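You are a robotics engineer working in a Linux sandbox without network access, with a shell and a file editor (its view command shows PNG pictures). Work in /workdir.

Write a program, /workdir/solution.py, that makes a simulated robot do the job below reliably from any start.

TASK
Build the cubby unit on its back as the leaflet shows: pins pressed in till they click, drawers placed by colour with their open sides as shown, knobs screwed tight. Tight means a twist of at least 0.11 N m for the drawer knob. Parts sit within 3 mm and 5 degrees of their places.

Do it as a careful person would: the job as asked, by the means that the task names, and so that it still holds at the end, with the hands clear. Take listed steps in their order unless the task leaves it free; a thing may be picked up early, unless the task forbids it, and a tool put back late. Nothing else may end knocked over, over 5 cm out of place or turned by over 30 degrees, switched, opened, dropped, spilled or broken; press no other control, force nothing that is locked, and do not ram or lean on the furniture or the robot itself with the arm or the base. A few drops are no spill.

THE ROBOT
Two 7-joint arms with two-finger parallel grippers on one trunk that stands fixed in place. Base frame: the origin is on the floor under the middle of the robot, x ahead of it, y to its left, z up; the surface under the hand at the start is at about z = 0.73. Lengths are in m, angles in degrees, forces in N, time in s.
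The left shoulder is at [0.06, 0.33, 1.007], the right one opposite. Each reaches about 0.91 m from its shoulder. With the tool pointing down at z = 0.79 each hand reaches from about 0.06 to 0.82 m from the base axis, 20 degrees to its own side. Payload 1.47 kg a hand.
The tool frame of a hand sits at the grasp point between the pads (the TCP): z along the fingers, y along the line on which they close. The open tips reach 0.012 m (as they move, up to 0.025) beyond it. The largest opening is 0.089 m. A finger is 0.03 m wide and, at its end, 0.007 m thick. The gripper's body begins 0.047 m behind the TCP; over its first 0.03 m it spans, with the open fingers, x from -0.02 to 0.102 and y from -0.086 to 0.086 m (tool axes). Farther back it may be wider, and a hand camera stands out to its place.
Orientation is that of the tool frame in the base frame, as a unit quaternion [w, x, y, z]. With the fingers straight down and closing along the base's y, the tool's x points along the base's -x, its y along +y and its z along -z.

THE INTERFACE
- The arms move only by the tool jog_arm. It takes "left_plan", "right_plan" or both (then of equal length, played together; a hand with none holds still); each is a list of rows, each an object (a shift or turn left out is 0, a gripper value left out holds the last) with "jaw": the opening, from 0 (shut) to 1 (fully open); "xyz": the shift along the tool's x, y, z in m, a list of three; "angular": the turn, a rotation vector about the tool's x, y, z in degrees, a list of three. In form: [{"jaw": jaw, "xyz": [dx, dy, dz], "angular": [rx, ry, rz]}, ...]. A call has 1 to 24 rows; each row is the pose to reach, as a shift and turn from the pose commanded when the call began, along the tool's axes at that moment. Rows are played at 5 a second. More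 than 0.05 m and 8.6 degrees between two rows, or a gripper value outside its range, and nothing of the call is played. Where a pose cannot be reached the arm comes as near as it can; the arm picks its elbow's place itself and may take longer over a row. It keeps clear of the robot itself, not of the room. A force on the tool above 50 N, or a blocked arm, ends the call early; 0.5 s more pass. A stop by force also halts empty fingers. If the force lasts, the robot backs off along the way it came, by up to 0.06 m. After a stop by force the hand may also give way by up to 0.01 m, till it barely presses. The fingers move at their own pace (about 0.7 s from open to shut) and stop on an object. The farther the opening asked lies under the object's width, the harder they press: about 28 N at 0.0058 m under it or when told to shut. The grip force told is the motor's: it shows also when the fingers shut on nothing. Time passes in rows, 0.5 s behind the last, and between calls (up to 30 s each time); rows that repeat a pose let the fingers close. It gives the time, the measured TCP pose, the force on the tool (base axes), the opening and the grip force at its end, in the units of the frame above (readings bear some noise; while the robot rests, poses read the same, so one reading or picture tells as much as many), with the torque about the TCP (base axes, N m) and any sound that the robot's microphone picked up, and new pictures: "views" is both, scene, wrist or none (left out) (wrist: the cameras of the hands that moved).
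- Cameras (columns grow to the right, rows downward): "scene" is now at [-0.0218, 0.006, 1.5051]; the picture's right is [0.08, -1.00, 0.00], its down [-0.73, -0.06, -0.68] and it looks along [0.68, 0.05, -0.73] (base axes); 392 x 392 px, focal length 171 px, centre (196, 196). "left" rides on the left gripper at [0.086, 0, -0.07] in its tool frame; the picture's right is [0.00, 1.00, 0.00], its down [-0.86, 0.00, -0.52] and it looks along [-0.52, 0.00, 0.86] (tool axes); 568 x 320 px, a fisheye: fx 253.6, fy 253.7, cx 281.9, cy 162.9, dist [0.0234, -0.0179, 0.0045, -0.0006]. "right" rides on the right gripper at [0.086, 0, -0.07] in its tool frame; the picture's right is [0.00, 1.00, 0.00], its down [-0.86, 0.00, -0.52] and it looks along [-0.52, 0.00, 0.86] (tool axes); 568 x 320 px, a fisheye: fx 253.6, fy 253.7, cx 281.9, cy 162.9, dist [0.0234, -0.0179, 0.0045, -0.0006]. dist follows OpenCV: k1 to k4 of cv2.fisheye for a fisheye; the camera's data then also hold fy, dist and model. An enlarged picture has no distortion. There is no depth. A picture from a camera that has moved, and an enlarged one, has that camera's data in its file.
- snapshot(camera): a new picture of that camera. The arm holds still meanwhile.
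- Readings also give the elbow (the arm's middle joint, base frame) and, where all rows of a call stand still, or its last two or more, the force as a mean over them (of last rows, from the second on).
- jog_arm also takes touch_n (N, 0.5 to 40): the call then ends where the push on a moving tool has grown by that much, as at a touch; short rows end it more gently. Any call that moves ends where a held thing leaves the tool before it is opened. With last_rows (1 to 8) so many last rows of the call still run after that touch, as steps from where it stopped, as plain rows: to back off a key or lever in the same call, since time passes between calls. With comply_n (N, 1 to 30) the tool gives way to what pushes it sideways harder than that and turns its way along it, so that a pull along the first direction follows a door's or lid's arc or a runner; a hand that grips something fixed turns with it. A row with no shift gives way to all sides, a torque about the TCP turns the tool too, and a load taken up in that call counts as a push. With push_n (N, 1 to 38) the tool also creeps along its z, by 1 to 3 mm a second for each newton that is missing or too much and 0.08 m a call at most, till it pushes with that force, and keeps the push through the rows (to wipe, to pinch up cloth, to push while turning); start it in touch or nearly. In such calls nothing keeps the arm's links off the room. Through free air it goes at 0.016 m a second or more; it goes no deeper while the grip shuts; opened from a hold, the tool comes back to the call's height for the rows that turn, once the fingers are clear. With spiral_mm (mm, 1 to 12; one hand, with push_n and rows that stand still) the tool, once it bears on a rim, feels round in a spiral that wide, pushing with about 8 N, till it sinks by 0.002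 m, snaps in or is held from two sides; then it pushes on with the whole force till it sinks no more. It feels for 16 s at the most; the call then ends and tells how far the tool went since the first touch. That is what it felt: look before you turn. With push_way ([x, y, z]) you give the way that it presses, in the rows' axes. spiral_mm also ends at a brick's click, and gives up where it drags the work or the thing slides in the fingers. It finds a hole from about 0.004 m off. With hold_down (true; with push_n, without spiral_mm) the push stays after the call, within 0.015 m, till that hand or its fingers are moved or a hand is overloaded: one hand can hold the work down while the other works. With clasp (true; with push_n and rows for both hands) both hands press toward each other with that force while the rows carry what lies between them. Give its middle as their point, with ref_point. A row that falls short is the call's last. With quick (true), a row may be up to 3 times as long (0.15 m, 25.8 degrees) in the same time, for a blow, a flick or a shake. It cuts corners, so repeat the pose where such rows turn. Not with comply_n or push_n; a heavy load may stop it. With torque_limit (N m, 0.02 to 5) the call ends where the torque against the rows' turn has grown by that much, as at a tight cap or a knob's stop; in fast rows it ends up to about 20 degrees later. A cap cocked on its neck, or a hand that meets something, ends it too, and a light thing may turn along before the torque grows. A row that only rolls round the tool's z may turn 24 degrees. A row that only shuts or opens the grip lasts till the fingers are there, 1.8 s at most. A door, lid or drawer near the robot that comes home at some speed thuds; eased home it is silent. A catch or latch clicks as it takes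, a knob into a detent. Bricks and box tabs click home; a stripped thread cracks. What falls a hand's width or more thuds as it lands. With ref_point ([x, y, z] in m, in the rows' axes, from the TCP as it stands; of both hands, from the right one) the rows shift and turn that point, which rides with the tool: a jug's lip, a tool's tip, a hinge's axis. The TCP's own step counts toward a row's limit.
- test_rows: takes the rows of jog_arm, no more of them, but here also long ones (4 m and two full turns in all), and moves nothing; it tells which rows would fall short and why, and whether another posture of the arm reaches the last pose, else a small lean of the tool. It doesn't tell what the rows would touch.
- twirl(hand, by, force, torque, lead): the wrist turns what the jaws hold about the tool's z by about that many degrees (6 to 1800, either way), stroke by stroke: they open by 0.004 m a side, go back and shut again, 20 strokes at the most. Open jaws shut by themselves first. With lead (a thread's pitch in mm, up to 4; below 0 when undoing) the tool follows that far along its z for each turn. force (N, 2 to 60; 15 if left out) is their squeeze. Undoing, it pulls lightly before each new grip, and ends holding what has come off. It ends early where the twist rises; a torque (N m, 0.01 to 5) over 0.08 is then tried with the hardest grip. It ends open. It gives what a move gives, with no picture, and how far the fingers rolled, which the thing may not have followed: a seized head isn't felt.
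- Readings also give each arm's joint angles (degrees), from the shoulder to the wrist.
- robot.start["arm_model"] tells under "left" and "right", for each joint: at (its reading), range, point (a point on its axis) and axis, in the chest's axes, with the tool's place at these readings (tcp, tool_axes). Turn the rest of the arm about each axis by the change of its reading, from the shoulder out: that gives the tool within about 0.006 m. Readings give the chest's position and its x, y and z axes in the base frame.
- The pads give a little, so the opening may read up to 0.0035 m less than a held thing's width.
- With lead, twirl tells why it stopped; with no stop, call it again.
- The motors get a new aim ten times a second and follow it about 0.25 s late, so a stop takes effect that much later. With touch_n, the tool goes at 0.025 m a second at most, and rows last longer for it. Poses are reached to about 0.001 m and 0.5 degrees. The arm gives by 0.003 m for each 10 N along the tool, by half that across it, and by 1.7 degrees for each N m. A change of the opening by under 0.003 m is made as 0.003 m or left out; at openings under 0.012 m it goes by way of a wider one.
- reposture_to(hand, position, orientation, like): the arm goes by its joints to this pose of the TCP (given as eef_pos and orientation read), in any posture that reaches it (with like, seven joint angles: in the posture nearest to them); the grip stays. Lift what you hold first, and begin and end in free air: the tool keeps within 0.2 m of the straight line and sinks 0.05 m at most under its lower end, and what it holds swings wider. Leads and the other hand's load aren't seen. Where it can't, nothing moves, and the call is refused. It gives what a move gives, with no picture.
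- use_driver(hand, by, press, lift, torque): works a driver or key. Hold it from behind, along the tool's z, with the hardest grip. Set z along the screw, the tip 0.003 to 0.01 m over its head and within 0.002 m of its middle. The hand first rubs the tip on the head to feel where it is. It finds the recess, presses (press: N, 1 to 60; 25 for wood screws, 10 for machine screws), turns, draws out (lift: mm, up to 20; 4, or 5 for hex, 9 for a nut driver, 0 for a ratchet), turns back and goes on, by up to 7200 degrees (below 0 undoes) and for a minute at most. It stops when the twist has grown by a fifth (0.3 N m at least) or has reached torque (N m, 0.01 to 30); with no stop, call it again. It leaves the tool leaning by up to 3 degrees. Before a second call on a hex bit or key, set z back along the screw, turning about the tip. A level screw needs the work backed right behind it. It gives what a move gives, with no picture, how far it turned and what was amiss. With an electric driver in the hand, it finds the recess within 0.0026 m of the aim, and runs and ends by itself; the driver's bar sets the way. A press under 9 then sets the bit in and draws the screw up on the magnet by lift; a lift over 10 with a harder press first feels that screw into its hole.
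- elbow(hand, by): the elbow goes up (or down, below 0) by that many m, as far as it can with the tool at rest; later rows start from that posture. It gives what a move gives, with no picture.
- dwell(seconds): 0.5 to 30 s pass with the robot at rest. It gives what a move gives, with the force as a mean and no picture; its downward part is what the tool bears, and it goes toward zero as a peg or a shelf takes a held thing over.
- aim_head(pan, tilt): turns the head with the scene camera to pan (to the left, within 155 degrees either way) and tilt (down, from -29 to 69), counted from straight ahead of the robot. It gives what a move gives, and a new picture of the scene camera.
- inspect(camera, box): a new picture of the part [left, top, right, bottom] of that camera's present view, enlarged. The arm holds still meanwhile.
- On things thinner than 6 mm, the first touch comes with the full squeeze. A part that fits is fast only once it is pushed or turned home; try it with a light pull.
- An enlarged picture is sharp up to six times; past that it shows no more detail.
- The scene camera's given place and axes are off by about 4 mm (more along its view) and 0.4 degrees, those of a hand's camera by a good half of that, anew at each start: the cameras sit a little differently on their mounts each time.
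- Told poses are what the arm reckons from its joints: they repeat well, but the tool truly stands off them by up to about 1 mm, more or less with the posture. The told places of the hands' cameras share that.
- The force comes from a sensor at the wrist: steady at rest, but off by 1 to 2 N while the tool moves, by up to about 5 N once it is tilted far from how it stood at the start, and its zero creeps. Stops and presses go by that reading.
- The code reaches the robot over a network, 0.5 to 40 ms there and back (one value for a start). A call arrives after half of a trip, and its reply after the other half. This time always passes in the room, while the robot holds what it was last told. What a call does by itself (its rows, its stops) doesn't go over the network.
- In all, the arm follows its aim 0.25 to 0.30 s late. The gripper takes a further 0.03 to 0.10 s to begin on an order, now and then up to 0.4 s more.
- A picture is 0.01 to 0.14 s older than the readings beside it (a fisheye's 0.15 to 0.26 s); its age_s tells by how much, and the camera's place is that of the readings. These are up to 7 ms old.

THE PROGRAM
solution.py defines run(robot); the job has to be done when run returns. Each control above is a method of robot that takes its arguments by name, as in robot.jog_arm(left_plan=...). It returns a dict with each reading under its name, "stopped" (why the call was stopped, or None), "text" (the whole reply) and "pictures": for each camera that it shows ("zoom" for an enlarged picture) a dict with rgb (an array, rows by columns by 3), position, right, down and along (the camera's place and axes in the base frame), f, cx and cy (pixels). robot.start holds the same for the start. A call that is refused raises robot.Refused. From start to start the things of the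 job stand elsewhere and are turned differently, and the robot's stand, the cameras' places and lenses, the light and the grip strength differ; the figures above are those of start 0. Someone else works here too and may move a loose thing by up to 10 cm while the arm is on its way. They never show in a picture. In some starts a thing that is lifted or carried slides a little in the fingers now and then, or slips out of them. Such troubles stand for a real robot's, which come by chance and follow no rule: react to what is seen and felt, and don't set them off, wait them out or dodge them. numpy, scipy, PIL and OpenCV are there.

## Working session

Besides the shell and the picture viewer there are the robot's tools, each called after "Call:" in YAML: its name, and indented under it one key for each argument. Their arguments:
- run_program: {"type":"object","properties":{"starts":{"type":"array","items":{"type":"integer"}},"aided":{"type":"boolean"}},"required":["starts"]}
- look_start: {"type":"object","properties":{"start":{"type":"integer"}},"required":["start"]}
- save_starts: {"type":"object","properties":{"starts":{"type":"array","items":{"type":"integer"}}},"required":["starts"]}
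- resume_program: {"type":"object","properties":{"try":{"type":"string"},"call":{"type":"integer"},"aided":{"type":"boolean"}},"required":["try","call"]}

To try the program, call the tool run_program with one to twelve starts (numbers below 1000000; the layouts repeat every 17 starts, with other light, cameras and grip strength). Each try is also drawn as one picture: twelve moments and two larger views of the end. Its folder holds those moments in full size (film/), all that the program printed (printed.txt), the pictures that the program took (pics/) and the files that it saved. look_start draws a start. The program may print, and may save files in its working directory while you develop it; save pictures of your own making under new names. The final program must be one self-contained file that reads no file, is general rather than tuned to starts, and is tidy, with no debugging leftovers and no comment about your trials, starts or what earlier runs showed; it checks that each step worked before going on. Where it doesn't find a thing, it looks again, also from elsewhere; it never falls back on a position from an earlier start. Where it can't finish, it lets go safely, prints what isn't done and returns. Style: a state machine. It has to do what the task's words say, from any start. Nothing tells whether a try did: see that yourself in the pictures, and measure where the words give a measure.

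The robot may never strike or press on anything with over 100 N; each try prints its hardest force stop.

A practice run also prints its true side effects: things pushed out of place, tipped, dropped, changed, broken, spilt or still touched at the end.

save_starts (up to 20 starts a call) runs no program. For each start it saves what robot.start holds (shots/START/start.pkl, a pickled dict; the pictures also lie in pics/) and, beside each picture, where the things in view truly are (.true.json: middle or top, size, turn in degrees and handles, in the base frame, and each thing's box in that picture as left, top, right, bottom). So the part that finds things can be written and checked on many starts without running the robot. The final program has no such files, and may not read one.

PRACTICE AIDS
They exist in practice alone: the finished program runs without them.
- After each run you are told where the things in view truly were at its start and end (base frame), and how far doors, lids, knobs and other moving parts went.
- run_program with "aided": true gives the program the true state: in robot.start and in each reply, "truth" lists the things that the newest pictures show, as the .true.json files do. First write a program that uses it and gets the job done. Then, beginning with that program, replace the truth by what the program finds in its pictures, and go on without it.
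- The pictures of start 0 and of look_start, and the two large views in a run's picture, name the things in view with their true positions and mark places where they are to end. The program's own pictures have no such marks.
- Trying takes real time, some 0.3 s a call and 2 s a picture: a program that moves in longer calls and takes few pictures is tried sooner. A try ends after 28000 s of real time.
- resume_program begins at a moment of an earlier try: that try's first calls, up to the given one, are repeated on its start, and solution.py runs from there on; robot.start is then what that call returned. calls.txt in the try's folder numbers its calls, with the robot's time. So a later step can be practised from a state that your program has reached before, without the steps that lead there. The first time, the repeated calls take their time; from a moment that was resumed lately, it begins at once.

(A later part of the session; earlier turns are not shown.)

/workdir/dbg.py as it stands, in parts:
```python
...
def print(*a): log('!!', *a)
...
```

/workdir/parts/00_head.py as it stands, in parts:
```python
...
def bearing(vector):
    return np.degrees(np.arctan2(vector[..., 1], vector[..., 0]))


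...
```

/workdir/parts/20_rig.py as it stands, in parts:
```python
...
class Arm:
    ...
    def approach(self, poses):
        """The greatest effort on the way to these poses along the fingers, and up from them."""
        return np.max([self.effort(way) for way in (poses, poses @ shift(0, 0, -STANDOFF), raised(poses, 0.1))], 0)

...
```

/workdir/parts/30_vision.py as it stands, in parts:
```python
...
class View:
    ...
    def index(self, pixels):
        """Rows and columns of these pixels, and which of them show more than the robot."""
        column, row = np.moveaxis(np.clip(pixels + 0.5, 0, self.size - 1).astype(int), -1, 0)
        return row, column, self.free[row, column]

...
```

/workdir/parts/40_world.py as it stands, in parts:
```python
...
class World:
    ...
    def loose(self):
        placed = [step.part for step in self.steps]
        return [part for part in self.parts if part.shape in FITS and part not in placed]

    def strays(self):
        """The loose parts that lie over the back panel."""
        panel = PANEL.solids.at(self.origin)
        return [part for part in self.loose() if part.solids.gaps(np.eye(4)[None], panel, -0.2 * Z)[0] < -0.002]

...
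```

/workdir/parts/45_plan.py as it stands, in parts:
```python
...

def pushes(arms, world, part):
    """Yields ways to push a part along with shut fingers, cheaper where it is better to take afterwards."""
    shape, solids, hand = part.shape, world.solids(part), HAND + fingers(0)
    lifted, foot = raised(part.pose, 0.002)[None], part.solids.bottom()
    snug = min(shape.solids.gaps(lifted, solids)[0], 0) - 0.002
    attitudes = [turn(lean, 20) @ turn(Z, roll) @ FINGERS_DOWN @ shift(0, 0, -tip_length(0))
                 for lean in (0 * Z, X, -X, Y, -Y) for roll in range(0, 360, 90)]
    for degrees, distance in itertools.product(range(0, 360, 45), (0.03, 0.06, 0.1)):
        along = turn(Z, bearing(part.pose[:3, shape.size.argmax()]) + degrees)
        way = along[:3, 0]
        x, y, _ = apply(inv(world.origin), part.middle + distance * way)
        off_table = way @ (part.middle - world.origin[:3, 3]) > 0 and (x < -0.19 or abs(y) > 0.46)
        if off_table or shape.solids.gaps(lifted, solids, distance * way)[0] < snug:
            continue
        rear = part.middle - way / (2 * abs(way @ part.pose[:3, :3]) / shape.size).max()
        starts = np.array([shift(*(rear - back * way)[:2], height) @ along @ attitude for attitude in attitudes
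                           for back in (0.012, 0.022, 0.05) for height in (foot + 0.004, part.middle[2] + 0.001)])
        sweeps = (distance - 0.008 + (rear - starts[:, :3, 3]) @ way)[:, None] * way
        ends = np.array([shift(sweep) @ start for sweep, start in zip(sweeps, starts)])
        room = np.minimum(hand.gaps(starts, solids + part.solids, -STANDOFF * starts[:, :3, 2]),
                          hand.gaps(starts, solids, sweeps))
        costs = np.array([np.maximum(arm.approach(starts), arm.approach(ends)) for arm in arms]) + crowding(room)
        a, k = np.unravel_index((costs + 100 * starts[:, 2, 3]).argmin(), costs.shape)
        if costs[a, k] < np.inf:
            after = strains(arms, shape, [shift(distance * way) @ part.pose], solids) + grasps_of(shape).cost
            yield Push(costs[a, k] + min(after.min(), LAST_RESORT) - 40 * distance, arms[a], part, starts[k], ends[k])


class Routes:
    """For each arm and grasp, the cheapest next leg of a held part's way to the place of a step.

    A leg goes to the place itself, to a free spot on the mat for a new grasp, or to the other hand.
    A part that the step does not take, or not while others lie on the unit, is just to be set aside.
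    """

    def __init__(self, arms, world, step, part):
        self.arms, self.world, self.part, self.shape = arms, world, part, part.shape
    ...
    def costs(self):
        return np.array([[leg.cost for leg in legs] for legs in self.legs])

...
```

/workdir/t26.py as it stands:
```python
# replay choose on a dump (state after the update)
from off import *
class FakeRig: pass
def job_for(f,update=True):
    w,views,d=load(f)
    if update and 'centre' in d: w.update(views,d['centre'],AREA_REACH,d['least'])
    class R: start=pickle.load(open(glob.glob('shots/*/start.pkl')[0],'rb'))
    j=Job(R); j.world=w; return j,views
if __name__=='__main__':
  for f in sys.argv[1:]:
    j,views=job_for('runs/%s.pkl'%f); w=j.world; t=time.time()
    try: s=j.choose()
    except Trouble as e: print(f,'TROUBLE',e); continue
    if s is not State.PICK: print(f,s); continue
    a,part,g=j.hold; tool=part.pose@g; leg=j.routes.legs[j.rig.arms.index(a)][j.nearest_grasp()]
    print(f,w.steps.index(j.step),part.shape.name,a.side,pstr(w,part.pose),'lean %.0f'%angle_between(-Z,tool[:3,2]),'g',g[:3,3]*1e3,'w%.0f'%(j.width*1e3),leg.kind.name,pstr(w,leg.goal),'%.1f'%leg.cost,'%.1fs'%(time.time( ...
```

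Call:
run_program:
  starts: [108,109,110,111,112,113,114,115,116,117,118,119]
  aided: true

```text
start 108: the program ran to its end; ended at 1670 s after 784 calls; force stops 0; side effects: none; picture: runs/041_start108/film.png
truly, at the start (base frame, m): side panel middle [0.34, 0.17, 0.781], turned 0.0 degrees; side panel middle [0.4, 0.17, 0.781], turned 0.0 degrees; shelf board middle [0.46, 0.2, 0.777], turned -90.0 degrees; shelf board middle [0.52, 0.2, 0.777], turned -90.0 degrees; shelf board middle [0.58, 0.2, 0.777], turned -90.0 degrees; divider middle [0.33, -0.005, 0.781], turned 0.0 degrees; divider middle [0.33, -0.1, 0.781], turned 0.0 degrees; divider middle [0.33, -0.195, 0.781], turned 0.0 degrees; small red drawer middle [0.607, -0.401, 0.786], turned -56.0 degrees; small yellow drawer middle [0.48, -0.405, 0.786], turned -95.0 degrees; small blue drawer middle [0.57, -0.315, 0.786], turned -100.0 degrees; small green drawer middle [0.499, -0.305, 0.786], turned 83.0 degrees; drawer knob middle [0.42, -0.271, 0.753], turned -26.0 degrees; locking pin middle [0.294, -0.245, 0.766], turned -58.0 degrees; drawer knob middle [0.421, -0.373, 0.753], turned 2.0 degrees; locking pin middle [0.281, -0.365, 0.766], turned -91.0 degrees
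truly, at the end (base frame, m): side panel middle [0.491, -0.199, 0.785], turned -90.0 degrees; side panel middle [0.491, 0.001, 0.785], turned 90.0 degrees; shelf board middle [0.555, -0.099, 0.789], turned -90.0 degrees; shelf board middle [0.427, -0.099, 0.789], turned 90.0 degrees; shelf board middle [0.49, -0.099, 0.789], turned -90.0 degrees; divider middle [0.523, -0.066, 0.785], turned 90.0 degrees; divider middle [0.458, -0.132, 0.785], turned -90.0 degrees; divider middle [0.523, -0.133, 0.785], turned -90.0 degrees; small red drawer middle [0.523, -0.032, 0.798], turned -89.0 degrees; small yellow drawer middle [0.523, -0.1, 0.798], turned -89.0 degrees; small blue drawer middle [0.522, -0.166, 0.798], turned -91.0 degrees; small green drawer middle [0.458, -0.165, 0.798], turned -90.0 degrees; drawer knob middle [0.458, -0.165, 0.845], turned 124.0 degrees; locking pin middle [0.555, 0.001, 0.812], turned -58.0 degrees; drawer knob middle [0.523, -0.032, 0.845], turned 32.0 degrees; locking pin middle [0.427, 0.001, 0.812], turned 89.0 degrees
done 20 troubles 2

start 109: the program ran to its end; ended at 1396 s after 958 calls; force stops 0; side effects: none; picture: runs/041_start109/film.png
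truly, at the start (base frame, m): side panel middle [0.29, 0.27, 0.781], turned 0.0 degrees; side panel middle [0.35, 0.27, 0.781], turned 0.0 degrees; shelf board middle [0.41, 0.3, 0.777], turned -90.0 degrees; shelf board middle [0.47, 0.3, 0.777], turned -90.0 degrees; shelf board middle [0.53, 0.3, 0.777], turned -90.0 degrees; divider middle [0.28, 0.095, 0.781], turned 0.0 degrees; divider middle [0.28, 0.0, 0.781], turned 0.0 degrees; divider middle [0.28, -0.095, 0.781], turned 0.0 degrees; small red drawer middle [0.556, -0.326, 0.786], turned 20.0 degrees; small yellow drawer middle [0.43, -0.305, 0.786], turned -95.0 degrees; small blue drawer middle [0.537, -0.198, 0.786], turned 82.0 degrees; small green drawer middle [0.43, -0.215, 0.786], turned -82.0 degrees; drawer knob middle [0.374, -0.153, 0.753], turned -12.0 degrees; locking pin middle [0.28, -0.161, 0.766], turned 176.0 degrees; drawer knob middle [0.366, -0.236, 0.753], turned 56.0 degrees; locking pin middle [0.209, -0.236, 0.745], turned -80.0 degrees
truly, at the end (base frame, m): side panel middle [0.441, -0.099, 0.785], turned 90.0 degrees; side panel middle [0.441, 0.101, 0.785], turned 90.0 degrees; shelf board middle [0.441, 0.001, 0.789], turned -90.0 degrees; shelf board middle [0.505, 0.001, 0.789], turned -90.0 degrees; shelf board middle [0.377, 0.001, 0.789], turned -90.0 degrees; divider middle [0.28, 0.095, 0.781], turned 0.0 degrees; divider middle [0.28, 0.0, 0.781], turned 0.0 degrees; divider middle [0.281, 0.18, 0.781], turned 0.0 degrees; small red drawer middle [0.556, -0.326, 0.786], turned 20.0 degrees; small yellow drawer middle [0.43, -0.305, 0.786], turned -95.0 degrees; small blue drawer middle [0.537, -0.198, 0.786], turned 82.0 degrees; small green drawer middle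 [0.43, -0.215, 0.786], turned -82.0 degrees; drawer knob middle [0.374, -0.153, 0.753], turned -12.0 degrees; locking pin middle [0.505, -0.099, 0.812], turned 176.0 degrees; drawer knob middle [0.366, -0.236, 0.753], turned 56.0 degrees; locking pin middle [0.317, -0.061, 0.748], turned -177.0 degrees
done 8 troubles 18

start 110: the program ran to its end; ended at 3870 s after 2758 calls; force stops 0; side effects: none; picture: runs/041_start110/film.png
truly, at the start (base frame, m): side panel middle [0.34, 0.32, 0.781], turned 0.0 degrees; side panel middle [0.4, 0.32, 0.781], turned 0.0 degrees; shelf board middle [0.46, 0.35, 0.777], turned -90.0 degrees; shelf board middle [0.52, 0.35, 0.777], turned -90.0 degrees; shelf board middle [0.58, 0.35, 0.777], turned -90.0 degrees; divider middle [0.33, 0.145, 0.781], turned 0.0 degrees; divider middle [0.33, 0.05, 0.781], turned 0.0 degrees; divider middle [0.33, -0.045, 0.781], turned 0.0 degrees; small red drawer middle [0.699, -0.239, 0.756], turned 132.0 degrees; small yellow drawer middle [0.538, -0.304, 0.786], turned 65.0 degrees; small blue drawer middle [0.57, -0.165, 0.786], turned -100.0 degrees; small green drawer middle [0.491, -0.123, 0.786], turned 35.0 degrees; drawer knob middle [0.392, -0.127, 0.753], turned -4.0 degrees; locking pin middle [0.345, -0.122, 0.766], turned 92.0 degrees; drawer knob middle [0.445, -0.196, 0.753], turned -21.0 degrees; locking pin middle [0.283, -0.176, 0.766], turned 119.0 degrees
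truly, at the end (base frame, m): side panel middle [0.491, 0.15, 0.785], turned 90.0 degrees; side panel middle [0.491, -0.05, 0.785], turned -90.0 degrees; shelf board middle [0.427, 0.05, 0.789], turned 90.0 degrees; shelf board middle [0.49, 0.05, 0.789], turned 90.0 degrees; shelf board middle [0.555, 0.051, 0.789], turned -90.0 degrees; divider middle [0.522, 0.084, 0.785], turned -91.0 degrees; divider middle [0.466, 0.011, 0.779], turned 0.0 degrees; divider middle [0.523, 0.017, 0.785], turned 90.0 degrees; small red drawer middle [0.699, -0.239, 0.756], turned 132.0 degrees; small yellow drawer middle [0.538, -0.304, 0.786], turned 65.0 degrees; small blue drawer middle [0.57, -0.165, 0.786], turned -100.0 degrees; small green drawer middle [0.491, -0.123, 0.786], turned 35.0 degrees; drawer knob middle [0.392, -0.127, 0.753], turned -4.0 degrees; locking pin middle [0.427, 0.15, 0.812], turned 62.0 degrees; drawer knob middle [0.445, -0.196, 0.753], turned -21.0 degrees; locking pin middle [0.555, 0.151, 0.812], turned 119.0 degrees
done 11 troubles 21

start 111: the program ran to its end; ended at 3185 s after 1882 calls; force stops 0; side effects: none; picture: runs/041_start111/film.png
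truly, at the start (base frame, m): side panel middle [0.34, 0.17, 0.781], turned 0.0 degrees; side panel middle [0.4, 0.17, 0.781], turned 0.0 degrees; shelf board middle [0.46, 0.2, 0.777], turned -90.0 degrees; shelf board middle [0.52, 0.2, 0.777], turned -90.0 degrees; shelf board middle [0.58, 0.2, 0.777], turned -90.0 degrees; divider middle [0.33, -0.005, 0.781], turned 0.0 degrees; divider middle [0.33, -0.1, 0.781], turned 0.0 degrees; divider middle [0.33, -0.195, 0.781], turned 0.0 degrees; small red drawer middle [0.584, -0.435, 0.786], turned 150.0 degrees; small yellow drawer middle [0.479, -0.477, 0.786], turned -66.0 degrees; small blue drawer middle [0.57, -0.315, 0.786], turned -100.0 degrees; small green drawer middle [0.48, -0.315, 0.786], turned -82.0 degrees; drawer knob middle [0.395, -0.295, 0.753], turned -90.0 degrees; locking pin middle [0.302, -0.265, 0.766], turned -56.0 degrees; drawer knob middle [0.395, -0.351, 0.753], turned -90.0 degrees; locking pin middle [0.271, -0.353, 0.766], turned 10.0 degrees
truly, at the end (base frame, m): side panel middle [0.49, -0.199, 0.785], turned -90.0 degrees; side panel middle [0.491, 0.001, 0.785], turned 90.0 degrees; shelf board middle [0.555, -0.099, 0.789], turned 90.0 degrees; shelf board middle [0.426, -0.099, 0.789], turned 90.0 degrees; shelf board middle [0.49, -0.099, 0.789], turned -90.0 degrees; divider middle [0.458, -0.132, 0.785], turned -90.0 degrees; divider middle [0.522, -0.133, 0.785], turned -91.0 degrees; divider middle [0.522, -0.066, 0.785], turned -90.0 degrees; small red drawer middle [0.522, -0.032, 0.798], turned -89.0 degrees; small yellow drawer middle [0.522, -0.1, 0.798], turned -89.0 degrees; small blue drawer middle [0.522, -0.166, 0.798], turned -90.0 degrees; small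 green drawer middle [0.458, -0.165, 0.798], turned -89.0 degrees; drawer knob middle [0.522, -0.1, 0.845], turned 2.0 degrees; locking pin middle [0.427, 0.001, 0.812], turned 4.0 degrees; drawer knob middle [0.522, -0.166, 0.845], turned -60.0 degrees; locking pin middle [0.554, -0.2, 0.812], turned -140.0 degrees
done 20 troubles 13

start 112: the program ran to its end; ended at 1727 s after 849 calls; force stops 0; side effects: none; picture: runs/041_start112/film.png
truly, at the start (base frame, m): side panel middle [0.44, 0.22, 0.781], turned 0.0 degrees; side panel middle [0.5, 0.22, 0.781], turned 0.0 degrees; shelf board middle [0.56, 0.25, 0.777], turned -90.0 degrees; shelf board middle [0.62, 0.25, 0.777], turned -90.0 degrees; shelf board middle [0.68, 0.25, 0.777], turned -90.0 degrees; divider middle [0.43, 0.045, 0.781], turned 0.0 degrees; divider middle [0.43, -0.05, 0.781], turned 0.0 degrees; divider middle [0.43, -0.145, 0.781], turned 0.0 degrees; small red drawer middle [0.677, -0.384, 0.786], turned 18.0 degrees; small yellow drawer middle [0.562, -0.394, 0.786], turned 83.0 degrees; small blue drawer middle [0.706, -0.232, 0.786], turned 16.0 degrees; small green drawer middle [0.549, -0.257, 0.786], turned 177.0 degrees; drawer knob middle [0.469, -0.163, 0.753], turned -62.0 degrees; locking pin middle [0.399, -0.153, 0.766], turned -155.0 degrees; drawer knob middle [0.47, -0.32, 0.753], turned -93.0 degrees; locking pin middle [0.408, -0.287, 0.766], turned 24.0 degrees
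truly, at the end (base frame, m): side panel middle [0.59, 0.051, 0.785], turned -90.0 degrees; side panel middle [0.59, -0.149, 0.785], turned -90.0 degrees; shelf board middle [0.654, -0.049, 0.789], turned -90.0 degrees; shelf board middle [0.526, -0.049, 0.789], turned -90.0 degrees; shelf board middle [0.589, -0.049, 0.789], turned -90.0 degrees; divider middle [0.558, -0.082, 0.785], turned -90.0 degrees; divider middle [0.622, -0.016, 0.785], turned -90.0 degrees; divider middle [0.622, -0.082, 0.785], turned -90.0 degrees; small red drawer middle [0.622, 0.018, 0.798], turned -90.0 degrees; small yellow drawer middle [0.621, -0.049, 0.798], turned -90.0 degrees; small blue drawer middle [0.622, -0.116, 0.798], turned -90.0 degrees; small green drawer middle [0.558, -0.115, 0.798], turned -90.0 degrees; drawer knob middle [0.622, 0.018, 0.845], turned 29.0 degrees; locking pin middle [0.526, 0.051, 0.812], turned -155.0 degrees; drawer knob middle [0.622, -0.116, 0.845], turned -2.0 degrees; locking pin middle [0.526, -0.149, 0.812], turned 26.0 degrees
done 20 troubles 3

start 113: the program ran to its end; ended at 1727 s after 861 calls; force stops 0; side effects: none; picture: runs/041_start113/film.png
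truly, at the start (base frame, m): side panel middle [0.44, 0.27, 0.781], turned 0.0 degrees; side panel middle [0.5, 0.27, 0.781], turned 0.0 degrees; shelf board middle [0.56, 0.3, 0.777], turned -90.0 degrees; shelf board middle [0.62, 0.3, 0.777], turned -90.0 degrees; shelf board middle [0.68, 0.3, 0.777], turned -90.0 degrees; divider middle [0.43, 0.095, 0.781], turned 0.0 degrees; divider middle [0.43, 0.0, 0.781], turned 0.0 degrees; divider middle [0.43, -0.095, 0.781], turned 0.0 degrees; small red drawer middle [0.799, -0.304, 0.756], turned -123.0 degrees; small yellow drawer middle [0.567, -0.305, 0.786], turned 106.0 degrees; small blue drawer middle [0.634, -0.172, 0.786], turned -70.0 degrees; small green drawer middle [0.553, -0.218, 0.786], turned -106.0 degrees; drawer knob middle [0.495, -0.195, 0.753], turned -90.0 degrees; locking pin middle [0.457, -0.183, 0.766], turned -157.0 degrees; drawer knob middle [0.495, -0.251, 0.753], turned -90.0 degrees; locking pin middle [0.43, -0.243, 0.77], turned -90.0 degrees
truly, at the end (base frame, m): side panel middle [0.59, -0.099, 0.785], turned -90.0 degrees; side panel middle [0.591, 0.101, 0.785], turned 90.0 degrees; shelf board middle [0.59, 0.001, 0.789], turned -90.0 degrees; shelf board middle [0.655, 0.001, 0.789], turned -90.0 degrees; shelf board middle [0.526, 0.001, 0.789], turned -90.0 degrees; divider middle [0.558, -0.032, 0.785], turned 90.0 degrees; divider middle [0.622, -0.033, 0.785], turned -91.0 degrees; divider middle [0.623, 0.034, 0.785], turned 90.0 degrees; small red drawer middle [0.623, 0.067, 0.798], turned -91.0 degrees; small yellow drawer middle [0.623, 0.0, 0.798], turned -89.0 degrees; small blue drawer middle [0.622, -0.066, 0.798], turned -92.0 degrees; small green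 drawer middle [0.558, -0.066, 0.798], turned -89.0 degrees; drawer knob middle [0.623, 0.067, 0.845], turned -90.0 degrees; locking pin middle [0.526, -0.099, 0.812], turned -157.0 degrees; drawer knob middle [0.623, 0.0, 0.845], turned -88.0 degrees; locking pin middle [0.654, -0.1, 0.812], turned -30.0 degrees
done 20 troubles 4

start 114: the program ran to its end; ended at 3420 s after 2061 calls; force stops 0; side effects: none; picture: runs/041_start114/film.png
truly, at the start (base frame, m): side panel middle [0.39, 0.22, 0.781], turned 0.0 degrees; side panel middle [0.45, 0.22, 0.781], turned 0.0 degrees; shelf board middle [0.51, 0.25, 0.777], turned -90.0 degrees; shelf board middle [0.57, 0.25, 0.777], turned -90.0 degrees; shelf board middle [0.63, 0.25, 0.777], turned -90.0 degrees; divider middle [0.38, 0.045, 0.781], turned 0.0 degrees; divider middle [0.38, -0.05, 0.781], turned 0.0 degrees; divider middle [0.38, -0.145, 0.781], turned 0.0 degrees; small red drawer middle [0.603, -0.363, 0.786], turned -178.0 degrees; small yellow drawer middle [0.53, -0.355, 0.786], turned -95.0 degrees; small blue drawer middle [0.619, -0.214, 0.786], turned 2.0 degrees; small green drawer middle [0.536, -0.244, 0.786], turned -146.0 degrees; drawer knob middle [0.445, -0.245, 0.753], turned -90.0 degrees; locking pin middle [0.428, -0.175, 0.766], turned 177.0 degrees; drawer knob middle [0.459, -0.283, 0.753], turned 83.0 degrees; locking pin middle [0.344, -0.303, 0.766], turned -121.0 degrees
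truly, at the end (base frame, m): side panel middle [0.541, -0.15, 0.785], turned -90.0 degrees; side panel middle [0.541, 0.05, 0.785], turned 90.0 degrees; shelf board middle [0.605, -0.05, 0.789], turned -90.0 degrees; shelf board middle [0.54, -0.05, 0.789], turned -90.0 degrees; shelf board middle [0.477, -0.05, 0.789], turned 90.0 degrees; divider middle [0.573, -0.083, 0.785], turned -90.0 degrees; divider middle [0.573, -0.017, 0.785], turned 90.0 degrees; divider middle [0.508, -0.083, 0.785], turned -91.0 degrees; small red drawer middle [0.573, 0.017, 0.798], turned -88.0 degrees; small yellow drawer middle [0.572, -0.05, 0.798], turned -90.0 degrees; small blue drawer middle [0.572, -0.117, 0.798], turned -90.0 degrees; small green drawer middle [0.509, -0.116, 0.798], turned -90.0 degrees; drawer knob middle [0.572, -0.05, 0.845], turned -117.0 degrees; locking pin middle [0.605, -0.15, 0.812], turned -94.0 degrees; drawer knob middle [0.573, 0.017, 0.845], turned 115.0 degrees; locking pin middle [0.477, 0.051, 0.812], turned -31.0 degrees
done 20 troubles 14

start 115: the program ran to its end; ended at 2530 s after 1316 calls; force stops 0; side effects: none; picture: runs/041_start115/film.png
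truly, at the start (base frame, m): side panel middle [0.44, 0.22, 0.781], turned 0.0 degrees; side panel middle [0.5, 0.22, 0.781], turned 0.0 degrees; shelf board middle [0.56, 0.25, 0.777], turned -90.0 degrees; shelf board middle [0.62, 0.25, 0.777], turned -90.0 degrees; shelf board middle [0.68, 0.25, 0.777], turned -90.0 degrees; divider middle [0.43, 0.045, 0.781], turned 0.0 degrees; divider middle [0.43, -0.05, 0.781], turned 0.0 degrees; divider middle [0.43, -0.145, 0.781], turned 0.0 degrees; small red drawer middle [0.655, -0.372, 0.786], turned 7.0 degrees; small yellow drawer middle [0.58, -0.355, 0.786], turned -95.0 degrees; small blue drawer middle [0.691, -0.259, 0.786], turned 119.0 degrees; small green drawer middle [0.58, -0.265, 0.786], turned -82.0 degrees; drawer knob middle [0.508, -0.216, 0.753], turned -75.0 degrees; locking pin middle [0.446, -0.212, 0.766], turned 99.0 degrees; drawer knob middle [0.516, -0.303, 0.753], turned 0.0 degrees; locking pin middle [0.364, -0.273, 0.766], turned -1.0 degrees
truly, at the end (base frame, m): side panel middle [0.59, 0.051, 0.785], turned 90.0 degrees; side panel middle [0.59, -0.149, 0.785], turned -90.0 degrees; shelf board middle [0.654, -0.049, 0.789], turned -90.0 degrees; shelf board middle [0.526, -0.049, 0.789], turned -90.0 degrees; shelf board middle [0.589, -0.049, 0.789], turned 90.0 degrees; divider middle [0.622, -0.083, 0.785], turned -90.0 degrees; divider middle [0.557, -0.082, 0.785], turned -90.0 degrees; divider middle [0.622, -0.016, 0.785], turned -90.0 degrees; small red drawer middle [0.622, 0.017, 0.798], turned -88.0 degrees; small yellow drawer middle [0.622, -0.049, 0.798], turned -90.0 degrees; small blue drawer middle [0.621, -0.116, 0.798], turned -89.0 degrees; small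 green drawer middle [0.558, -0.116, 0.798], turned -90.0 degrees; drawer knob middle [0.622, -0.049, 0.845], turned 137.0 degrees; locking pin middle [0.526, -0.149, 0.812], turned 100.0 degrees; drawer knob middle [0.621, -0.116, 0.845], turned 167.0 degrees; locking pin middle [0.654, -0.15, 0.812], turned -1.0 degrees
done 20 troubles 9

start 116: the program ran to its end; ended at 1817 s after 870 calls; force stops 0; side effects: none; picture: runs/041_start116/film.png
truly, at the start (base frame, m): side panel middle [0.44, 0.22, 0.781], turned 0.0 degrees; side panel middle [0.5, 0.22, 0.781], turned 0.0 degrees; shelf board middle [0.56, 0.25, 0.777], turned -90.0 degrees; shelf board middle [0.62, 0.25, 0.777], turned -90.0 degrees; shelf board middle [0.68, 0.25, 0.777], turned -90.0 degrees; divider middle [0.43, 0.045, 0.781], turned 0.0 degrees; divider middle [0.43, -0.05, 0.781], turned 0.0 degrees; divider middle [0.43, -0.145, 0.781], turned 0.0 degrees; small red drawer middle [0.784, -0.399, 0.756], turned -28.0 degrees; small yellow drawer middle [0.564, -0.345, 0.786], turned -130.0 degrees; small blue drawer middle [0.656, -0.257, 0.786], turned -127.0 degrees; small green drawer middle [0.577, -0.234, 0.786], turned 4.0 degrees; drawer knob middle [0.462, -0.255, 0.753], turned 58.0 degrees; locking pin middle [0.397, -0.214, 0.766], turned -99.0 degrees; drawer knob middle [0.495, -0.301, 0.753], turned -90.0 degrees; locking pin middle [0.383, -0.3, 0.766], turned 2.0 degrees
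truly, at the end (base frame, m): side panel middle [0.591, -0.149, 0.785], turned -90.0 degrees; side panel middle [0.59, 0.051, 0.785], turned 90.0 degrees; shelf board middle [0.527, -0.049, 0.789], turned 90.0 degrees; shelf board middle [0.59, -0.049, 0.789], turned -90.0 degrees; shelf board middle [0.655, -0.049, 0.789], turned -90.0 degrees; divider middle [0.558, -0.082, 0.785], turned -90.0 degrees; divider middle [0.623, -0.016, 0.785], turned -90.0 degrees; divider middle [0.623, -0.083, 0.785], turned -90.0 degrees; small red drawer middle [0.622, 0.017, 0.798], turned -90.0 degrees; small yellow drawer middle [0.623, -0.049, 0.798], turned -91.0 degrees; small blue drawer middle [0.622, -0.116, 0.798], turned -89.0 degrees; small green drawer middle [0.558, -0.116, 0.798], turned -91.0 degrees; drawer knob middle [0.622, 0.017, 0.845], turned 29.0 degrees; locking pin middle [0.526, 0.051, 0.812], turned -100.0 degrees; drawer knob middle [0.558, -0.116, 0.845], turned -91.0 degrees; locking pin middle [0.654, 0.051, 0.812], turned 91.0 degrees
done 20 troubles 5

start 117: the program ran to its end; ended at 1919 s after 971 calls; force stops 0; side effects: none; picture: runs/041_start117/film.png
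truly, at the start (base frame, m): side panel middle [0.44, 0.22, 0.781], turned 0.0 degrees; side panel middle [0.5, 0.22, 0.781], turned 0.0 degrees; shelf board middle [0.56, 0.25, 0.777], turned -90.0 degrees; shelf board middle [0.62, 0.25, 0.777], turned -90.0 degrees; shelf board middle [0.68, 0.25, 0.777], turned -90.0 degrees; divider middle [0.43, 0.045, 0.781], turned 0.0 degrees; divider middle [0.43, -0.05, 0.781], turned 0.0 degrees; divider middle [0.43, -0.145, 0.781], turned 0.0 degrees; small red drawer middle [0.716, -0.364, 0.786], turned 179.0 degrees; small yellow drawer middle [0.59, -0.397, 0.786], turned 14.0 degrees; small blue drawer middle [0.678, -0.251, 0.786], turned -2.0 degrees; small green drawer middle [0.558, -0.255, 0.786], turned 102.0 degrees; drawer knob middle [0.495, -0.245, 0.753], turned -90.0 degrees; locking pin middle [0.385, -0.233, 0.766], turned -46.0 degrees; drawer knob middle [0.495, -0.301, 0.753], turned -90.0 degrees; locking pin middle [0.378, -0.294, 0.766], turned -54.0 degrees
truly, at the end (base frame, m): side panel middle [0.59, 0.051, 0.785], turned -90.0 degrees; side panel middle [0.591, -0.149, 0.785], turned -90.0 degrees; shelf board middle [0.655, -0.049, 0.789], turned -90.0 degrees; shelf board middle [0.59, -0.049, 0.789], turned -90.0 degrees; shelf board middle [0.526, -0.049, 0.789], turned 90.0 degrees; divider middle [0.622, -0.083, 0.785], turned -90.0 degrees; divider middle [0.558, -0.083, 0.785], turned -90.0 degrees; divider middle [0.622, -0.016, 0.785], turned -89.0 degrees; small red drawer middle [0.622, 0.017, 0.798], turned -88.0 degrees; small yellow drawer middle [0.622, -0.05, 0.798], turned -89.0 degrees; small blue drawer middle [0.623, -0.116, 0.798], turned -90.0 degrees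; small green drawer middle [0.558, -0.117, 0.798], turned -89.0 degrees; drawer knob middle [0.558, -0.117, 0.845], turned -90.0 degrees; locking pin middle [0.655, -0.149, 0.812], turned -16.0 degrees; drawer knob middle [0.623, -0.116, 0.845], turned -90.0 degrees; locking pin middle [0.654, 0.051, 0.812], turned 67.0 degrees
done 20 troubles 7

start 118: the program ran to its end; ended at 1780 s after 890 calls; force stops 0; side effects: none; picture: runs/041_start118/film.png
truly, at the start (base frame, m): side panel middle [0.44, 0.32, 0.781], turned 0.0 degrees; side panel middle [0.5, 0.32, 0.781], turned 0.0 degrees; shelf board middle [0.56, 0.35, 0.777], turned -90.0 degrees; shelf board middle [0.62, 0.35, 0.777], turned -90.0 degrees; shelf board middle [0.68, 0.35, 0.777], turned -90.0 degrees; divider middle [0.43, 0.145, 0.781], turned 0.0 degrees; divider middle [0.43, 0.05, 0.781], turned 0.0 degrees; divider middle [0.43, -0.045, 0.781], turned 0.0 degrees; small red drawer middle [0.715, -0.285, 0.786], turned 30.0 degrees; small yellow drawer middle [0.576, -0.284, 0.786], turned -34.0 degrees; small blue drawer middle [0.67, -0.165, 0.786], turned -100.0 degrees; small green drawer middle [0.58, -0.165, 0.786], turned -82.0 degrees; drawer knob middle [0.495, -0.145, 0.753], turned -90.0 degrees; locking pin middle [0.397, -0.101, 0.766], turned 69.0 degrees; drawer knob middle [0.495, -0.201, 0.753], turned -90.0 degrees; locking pin middle [0.374, -0.174, 0.766], turned 92.0 degrees
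truly, at the end (base frame, m): side panel middle [0.589, -0.05, 0.785], turned -90.0 degrees; side panel middle [0.59, 0.15, 0.785], turned 90.0 degrees; shelf board middle [0.526, 0.05, 0.789], turned -90.0 degrees; shelf board middle [0.589, 0.05, 0.789], turned -90.0 degrees; shelf board middle [0.654, 0.049, 0.789], turned 90.0 degrees; divider middle [0.557, 0.017, 0.785], turned 90.0 degrees; divider middle [0.622, 0.083, 0.785], turned 90.0 degrees; divider middle [0.622, 0.016, 0.785], turned 90.0 degrees; small red drawer middle [0.622, 0.116, 0.798], turned -90.0 degrees; small yellow drawer middle [0.621, 0.049, 0.798], turned -89.0 degrees; small blue drawer middle [0.622, -0.018, 0.798], turned -90.0 degrees; small green drawer middle [0.557, -0.016, 0.798], turned -89.0 degrees; drawer knob middle [0.557, -0.016, 0.845], turned -90.0 degrees; locking pin middle [0.653, -0.051, 0.812], turned 129.0 degrees; drawer knob middle [0.621, 0.049, 0.845], turned -151.0 degrees; locking pin middle [0.654, 0.15, 0.812], turned -123.0 degrees
done 20 troubles 5

start 119: the program ran to its end; ended at 1659 s after 795 calls; force stops 0; side effects: none; picture: runs/041_start119/film.png
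truly, at the start (base frame, m): side panel middle [0.44, 0.27, 0.781], turned 0.0 degrees; side panel middle [0.5, 0.27, 0.781], turned 0.0 degrees; shelf board middle [0.56, 0.3, 0.777], turned -90.0 degrees; shelf board middle [0.62, 0.3, 0.777], turned -90.0 degrees; shelf board middle [0.68, 0.3, 0.777], turned -90.0 degrees; divider middle [0.43, 0.095, 0.781], turned 0.0 degrees; divider middle [0.43, 0.0, 0.781], turned 0.0 degrees; divider middle [0.43, -0.095, 0.781], turned 0.0 degrees; small red drawer middle [0.805, -0.258, 0.756], turned 91.0 degrees; small yellow drawer middle [0.58, -0.305, 0.786], turned -95.0 degrees; small blue drawer middle [0.627, -0.192, 0.786], turned 92.0 degrees; small green drawer middle [0.553, -0.22, 0.786], turned -68.0 degrees; drawer knob middle [0.495, -0.195, 0.753], turned -90.0 degrees; locking pin middle [0.443, -0.156, 0.766], turned -131.0 degrees; drawer knob middle [0.495, -0.251, 0.753], turned -90.0 degrees; locking pin middle [0.399, -0.24, 0.766], turned -117.0 degrees
truly, at the end (base frame, m): side panel middle [0.59, -0.1, 0.785], turned 90.0 degrees; side panel middle [0.59, 0.1, 0.785], turned 90.0 degrees; shelf board middle [0.654, 0.0, 0.789], turned -90.0 degrees; shelf board middle [0.589, 0.0, 0.789], turned 90.0 degrees; shelf board middle [0.526, 0.0, 0.789], turned -90.0 degrees; divider middle [0.622, 0.033, 0.785], turned 90.0 degrees; divider middle [0.622, -0.034, 0.785], turned -90.0 degrees; divider middle [0.557, -0.033, 0.785], turned -90.0 degrees; small red drawer middle [0.622, 0.066, 0.798], turned -88.0 degrees; small yellow drawer middle [0.621, -0.001, 0.798], turned -90.0 degrees; small blue drawer middle [0.622, -0.068, 0.798], turned -90.0 degrees; small green drawer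 middle [0.557, -0.067, 0.798], turned -91.0 degrees; drawer knob middle [0.557, -0.067, 0.845], turned 0.0 degrees; locking pin middle [0.654, 0.1, 0.812], turned -123.0 degrees; drawer knob middle [0.621, -0.001, 0.845], turned -84.0 degrees; locking pin middle [0.526, 0.1, 0.812], turned -116.0 degrees
done 20 troubles 2
```

```bash
cd /workdir; grep -n "STEP 8" runs/041_start109/log.txt | head -1; awk '/STEP 8/{f=1} f' runs/041_start109/log.txt | grep -v "reposture_to\|  update\|^ *[0-9.]* \(SURVEY\|RECOVER\|PICK\|SET_DOWN\|FIT\) #" | cut -c1-190 | head -70; grep "+ locking" runs/041_start109/log.txt | head -5
```

```text
146: 589.7 STEP 8 locking pin right [-210.2 -238.9    0.1] y-4 t68.7 lean 9 roll -27 g [-18.2   0.    4.5] w16 FIT 6.3 cpu 1.2
 589.7 STEP 8 locking pin right [-210.2 -238.9    0.1] y-4 t68.7 lean 9 roll -27 g [-18.2   0.    4.5] w16 FIT 6.3 cpu 1.2
 593.8   confirm locking pin [95] True 0.62>0.64 d [ 0.1  0.  -0. ] rot 0.5 [-210.1 -238.8    0. ] y-3 t68.4 ERR[ 0.3 -1.6  2.5] ty-79.0 tt68
 600.9   leg FIT [-63.7 -99.8  96. ] y90 t0.0 6.3
 604.0    #423 jog_arm {} stopped in row 14 (right hand): the held thing left the tool [] tcp [ -83.1 -133.2  146.1] w0.0
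 604.0 !! FIT: the right hand was stopped: stopped in row 14 (right hand): the held thing left the tool; the commanded pose is now the measured one
 677.5     + locking pin 0.45 [-109.7  -80.8   -2.6] y44 t83.1 ERR[0.5 1.6 2.6] ty162.0 tt82
 702.7 STEP 8 divider left [-161.   -96.1   66. ] y90 t0.0 lean 0 roll -27 g [  0.    0.  -15.1] w12 SET_DOWN 6.0 cpu 3.8
 711.3   confirm divider [116] True 0.37>0.74 d [-1.7 -0.7 -0. ] rot 0.0 [-162.6  -96.8   65.9] y90 t0.0 ERR[-2.1 -0.8 -0.1] ty0.0 tt0
 719.5   leg SET_DOWN [-160.  180.   66.] y90 t0.0 6.0
 722.5   confirm divider [117, 118] True 0.50>0.54 d [-0.5  0.6  0.2] rot 0.2 [-160.7  180.7   95.6] y90 t0.2 ERR[-0.5 -0.2  0.5] ty0.0 tt0
 726.1    #506 jog_arm {'touch_n': 4} stopped in row 6 (left hand): touch [] tcp [-159.2  178.9   51.3] w12.0
 728.2 !! CHOOSE: there is no locking pin that a hand can take
 751.2     + locking pin 0.41 [-109.4  -80.7   -0.7] y44 t79.5 ERR[1.9 1.9 3.4] ty162.0 tt82
 777.9 PUSH locking pin [-109.5  -80.7   -0.7] y44 t79.3 right [-122.8 -115.2   22.1] y89 t160.0 > [-121.8  -71.2   22.1] y89 t160.0 15.0 cpu 0.6
 777.9 SHOVE #542
 806.6     + locking pin 0.41 [-111.8  -42.5   -0.3] y58 t79.4 ERR[1.3 1.  3.7] ty-177.0 tt82
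 830.5 !! CHOOSE: there is no locking pin that a hand can take
 852.0     + locking pin 0.42 [-111.6  -42.7   -1.3] y58 t80.2 ERR[1.5 0.7 3.1] ty-177.0 tt82
 876.3 !! CHOOSE: there is no locking pin that a hand can take
 894.1     + locking pin 0.42 [-111.4  -42.6   -1.7] y58 t81.1 ERR[1.7 0.8 3.1] ty-177.0 tt82
 917.8 !! CHOOSE: there is no locking pin that a hand can take
 939.5     + locking pin 0.42 [-112.   -42.2   -1.6] y58 t80.4 ERR[1.2 1.2 2.8] ty-177.0 tt82
 962.6 !! CHOOSE: there is no locking pin that a hand can take
 980.6     + locking pin 0.38 [-111.7  -42.4   -1.7] y58 t83.2 ERR[1.2 0.9 3.6] ty-177.0 tt82
1003.2 !! CHOOSE: there is no locking pin that a hand can take
1024.8     + locking pin 0.42 [-111.6  -42.5   -1.1] y58 t80.7 ERR[1.6 0.9 3.5] ty-177.0 tt82
1048.0 !! CHOOSE: there is no locking pin that a hand can take
1065.8     + locking pin 0.41 [-111.8  -42.4   -0.9] y58 t80.8 ERR[1.2 1.1 3.7] ty-177.0 tt82
1089.8 !! CHOOSE: there is no locking pin that a hand can take
1111.5     + locking pin 0.41 [-112.4  -42.1   -1.2] y58 t80.3 ERR[0.9 1.2 3.2] ty-177.0 tt82
1136.1 !! CHOOSE: there is no locking pin that a hand can take
1154.1     + locking pin 0.41 [-111.5  -42.8   -2. ] y58 t80.2 ERR[1.5 0.7 2.4] ty-177.0 tt82
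1177.7 !! CHOOSE: there is no locking pin that a hand can take
1199.4     + locking pin 0.41 [-111.4  -42.6   -1.2] y57 t80.8 ERR[1.4 1.  3.4] ty-177.0 tt82
1223.9 !! CHOOSE: there is no locking pin that a hand can take
1241.5     + locking pin 0.41 [-111.3  -42.5   -0.6] y58 t79.4 ERR[1.6 1.1 3.4] ty-177.0 tt82
1264.9 !! CHOOSE: there is no locking pin that a hand can take
1286.0     + locking pin 0.44 [-111.6  -42.3   -1.2] y58 t80.7 ERR[1.4 1.1 3.4] ty-177.0 tt82
1312.2 !! CHOOSE: there is no locking pin that a hand can take
1329.8     + locking pin 0.41 [-111.9  -42.2   -1.8] y59 t80.5 ERR[1.4 1.  2.6] ty-177.0 tt82
1352.3 !! CHOOSE: there is no locking pin that a hand can take
1373.4     + locking pin 0.42 [-111.5  -42.6   -0.8] y57 t81.0 ERR[1.3 0.9 3.8] ty-177.0 tt82
1396.1 !! CHOOSE: there is no locking pin that a hand can take
1396.1 FINISH #958
1396.1 !! Not done: locking pin, divider, divider, divider, green drawer, blue drawer, yellow drawer, red drawer, knob, knob, knob, knob.
  98.5     + locking pin 0.50 [-202.9 -274.1   36.1] y-0 t0.0 
  98.5     + locking pin 0.50 [-234.9 -311.    24.1] y-0 t0.0 
  98.5     + locking pin 0.51 [-160.  -161.1   36.1] y-0 t0.0 ERR[-0.7 -0.  -0.1] ty176.0 tt0
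  98.5     + locking pin 0.52 [-208.7 -237.9    0.2] y-4 t68.7 ERR[ 0.2 -1.5  2.6] ty-80.0 tt69
 677.5     + locking pin 0.45 [-109.7  -80.8   -2.6] y44 t83.1 ERR[0.5 1.6 2.6] ty162.0 tt82
```

```bash
cd /workdir && cat t38.py; grep -n "update" runs/041_start109/log.txt | sed -n '14,24p' | cut -c1-150
```

```text
# pushes on a dump
from t26 import *
for f in sys.argv[1:]:
    j,views=job_for('runs/%s.pkl'%f); w=j.world; t=time.time()
    step=next(s for s in w.steps if not s.done)
    wanted=w.strays() or [p for p in w.loose() if p.shape is step.shape]
    for part in wanted:
        print(f,part.shape.name,pstr(w,part.pose))
        P=sorted(pushes(j.rig.arms,w,part),key=lambda p:p.cost)
        for p in P[:6]: print('   ',p.arm.side,pstr(w,p.start),'>',pstr(w,p.end),'%.1f'%p.cost)
    print('%.1fs'%(time.time()-t))
    draw(views,[(p.shape,p.pose) for p in wanted],w,out='tmp/%s.png'%f.replace('/','_'),scale=.7)
158: 657.0   update [104, 105, 106, 107] [-130. -290.   20.] y-0 t0.0 cpu 2 missing {'locking pin': 1}
159: 677.5   update [108, 109, 110, 111] [-100.   -0.   20.] y-0 t0.0 cpu 1 missing {}
160: 677.5   update [108, 109, 110, 111] [-100.   -0.   20.] y-0 t0.0 cpu 3 missing {}
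163: 702.7   update [112, 113, 114, 115] [ 0. -0. 60.] y-0 t0.0 cpu 1 missing {}
174: 751.2   update [119, 120, 121, 122] [-114.   -84.9   20. ] y-0 t0.0 cpu 1 missing {}
175: 751.2   update [119, 120, 121, 122] [-114.   -84.9   20. ] y-0 t0.0 cpu 3 missing {}
179: 777.9   update [123, 124, 125, 126] [ 0. -0. 60.] y-0 t0.0 cpu 1 missing {}
184: 806.6   update [127, 128, 129, 130] [-112.8  -40.8   20. ] y-0 t0.0 cpu 1 missing {}
185: 806.6   update [127, 128, 129, 130] [-112.8  -40.8   20. ] y-0 t0.0 cpu 3 missing {}
188: 830.5   update [131, 132, 133, 134] [ 0. -0. 60.] y-0 t0.0 cpu 1 missing {}
193: 852.0   update [135, 136, 137, 138] [-115.   -47.5   20. ] y-0 t0.0 cpu 1 missing {}
```

```bash
cd /workdir && python3 t38.py 041_start109/u119 041_start109/u127; awk '/STEP 11/{f=1} f' runs/041_start110/log.txt | grep -v "reposture_to\|  update\|^ *[0-9.]* \(SURVEY\|RECOVER\|PICK\|SET_DOWN\|FIT\) #" | cut -c1-170 | head -24
```

```text
041_start109/u119 locking pin [-109.4  -80.7   -0.7] y44 t79.5
    right [-122.7 -115.2   22.1] y89 t160.0 > [-121.6  -71.2   22.1] y89 t160.0 15.0
0.5s
041_start109/u127 locking pin [-111.8  -42.5   -0.3] y58 t79.4
0.2s
1977.6 STEP 11 divider right [-47.4 -90.6  98.7] y4 t88.4 lean 51 roll -117 g [14.7  0.  -5.3] w12 SET_DOWN 9.0 cpu 5.5
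1988.1   confirm divider [363] True 0.12>0.32 d [-2.1  1.   0.8] rot 1.6 [-49.5 -89.7  99.5] y5 t87.4 
1993.3 !! PICK: the fingers missed the divider
2032.3     + divider 0.33 [-32.9 -93.4  65.6] y180 t89.8 
2054.2 !! CHOOSE: there is no divider that a hand can take
2075.7     + divider 0.44 [-20.5 -78.1  35. ] y-86 t85.4 ERR[ 4.1 -1.6  7.3] ty0.0 tt90
2098.1 !! CHOOSE: there is no divider that a hand can take
2365.7 !! CHOOSE: there is no divider that a hand can take
2440.5     + divider 0.41 [-12.2 -77.5  25.5] y-34 t90.0 ERR[11.2 -0.3  0.6] ty0.0 tt90
2462.7 !! CHOOSE: there is no divider that a hand can take
2729.5 !! CHOOSE: there is no divider that a hand can take
2788.4     + divider 0.33 [-32.6 119.6   0.7] y-180 t174.0 
2806.3   confirm divider [528, 529, 530, 531] True 0.25>0.31 d [ 1.4 -7.2 69.6] rot 180.0 [-31.2 112.5  70.4] y-180 t6.0 
2806.3 !! CHOOSE: there is no divider that a hand can take
3069.7 !! CHOOSE: there is no divider that a hand can take
3146.9     + divider 0.42 [-12.6 -77.4  25.5] y-34 t90.0 ERR[10.8 -0.3  0.6] ty0.0 tt90
3169.1 !! CHOOSE: there is no divider that a hand can take
3439.5 !! CHOOSE: there is no divider that a hand can take
3517.7     + divider 0.48 [-12.7 -77.4  21.2] y84 t90.1 ERR[10.7 -0.3 -3.7] ty0.0 tt90
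3539.3 !! CHOOSE: there is no divider that a hand can take
3582.1     + divider 0.36 [-32.8 -93.   65.4] y180 t90.3 
3603.2 !! CHOOSE: there is no divider that a hand can take
3869.8 !! CHOOSE: there is no divider that a hand can take
3869.8 FINISH #2758
```

View /workdir/tmp/041_start109_u127.png

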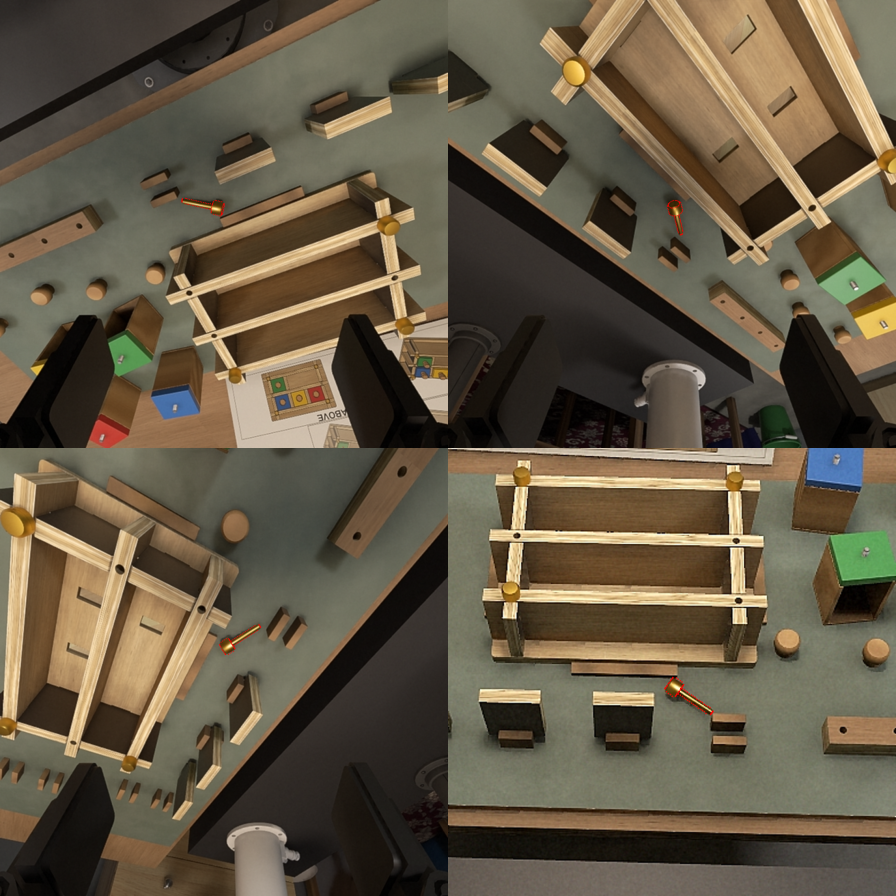

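```bash
cd /workdir && cat > t43.py <<'E'
from t26 import *
import inspect
j,views=job_for('runs/%s.pkl'%sys.argv[1]); w=j.world; arms=j.rig.arms
step=next(s for s in w.steps if not s.done)
part=(w.strays() or [p for p in w.loose() if p.shape is step.shape])[0]
s=open('parts/45_plan.py').read(); s=s[s.index('def pushes'):s.index('class Routes')]
s=s.replace("            continue\n","            print(round(bearing(way)),distance,'part blocked',off_table); continue\n")
s=s.replace("        if costs[a, k] < np.inf:","        print(round(bearing(way)),distance,'room',(room>.0005).sum(),'best %.1f'%(room.max()*1e3),'reach',np.isfinite([np.maximum(arm.approach(starts), arm.approach(ends)) for arm in arms]).any(0).sum(),costs[a,k].round(1))\n        if costs[a, k] < np.inf:")
exec(s); list(pushes(arms,w,part))
E
python3 t43.py 041_start109/u127
```

```text
58 0.03 part blocked False
58 0.06 part blocked False
58 0.1 part blocked False
103 0.03 room 0 best -1.1 reach 120 inf
103 0.06 part blocked False
103 0.1 part blocked False
148 0.03 room 0 best -3.0 reach 120 inf
148 0.06 part blocked False
148 0.1 part blocked True
-167 0.03 part blocked False
-167 0.06 part blocked False
-167 0.1 part blocked True
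-122 0.03 part blocked False
-122 0.06 part blocked False
-122 0.1 part blocked False
-77 0.03 room 0 best -1.1 reach 120 inf
-77 0.06 room 0 best -1.1 reach 120 inf
-77 0.1 part blocked False
-32 0.03 part blocked False
-32 0.06 part blocked False
-32 0.1 part blocked False
13 0.03 part blocked False
13 0.06 part blocked False
13 0.1 part blocked False
```

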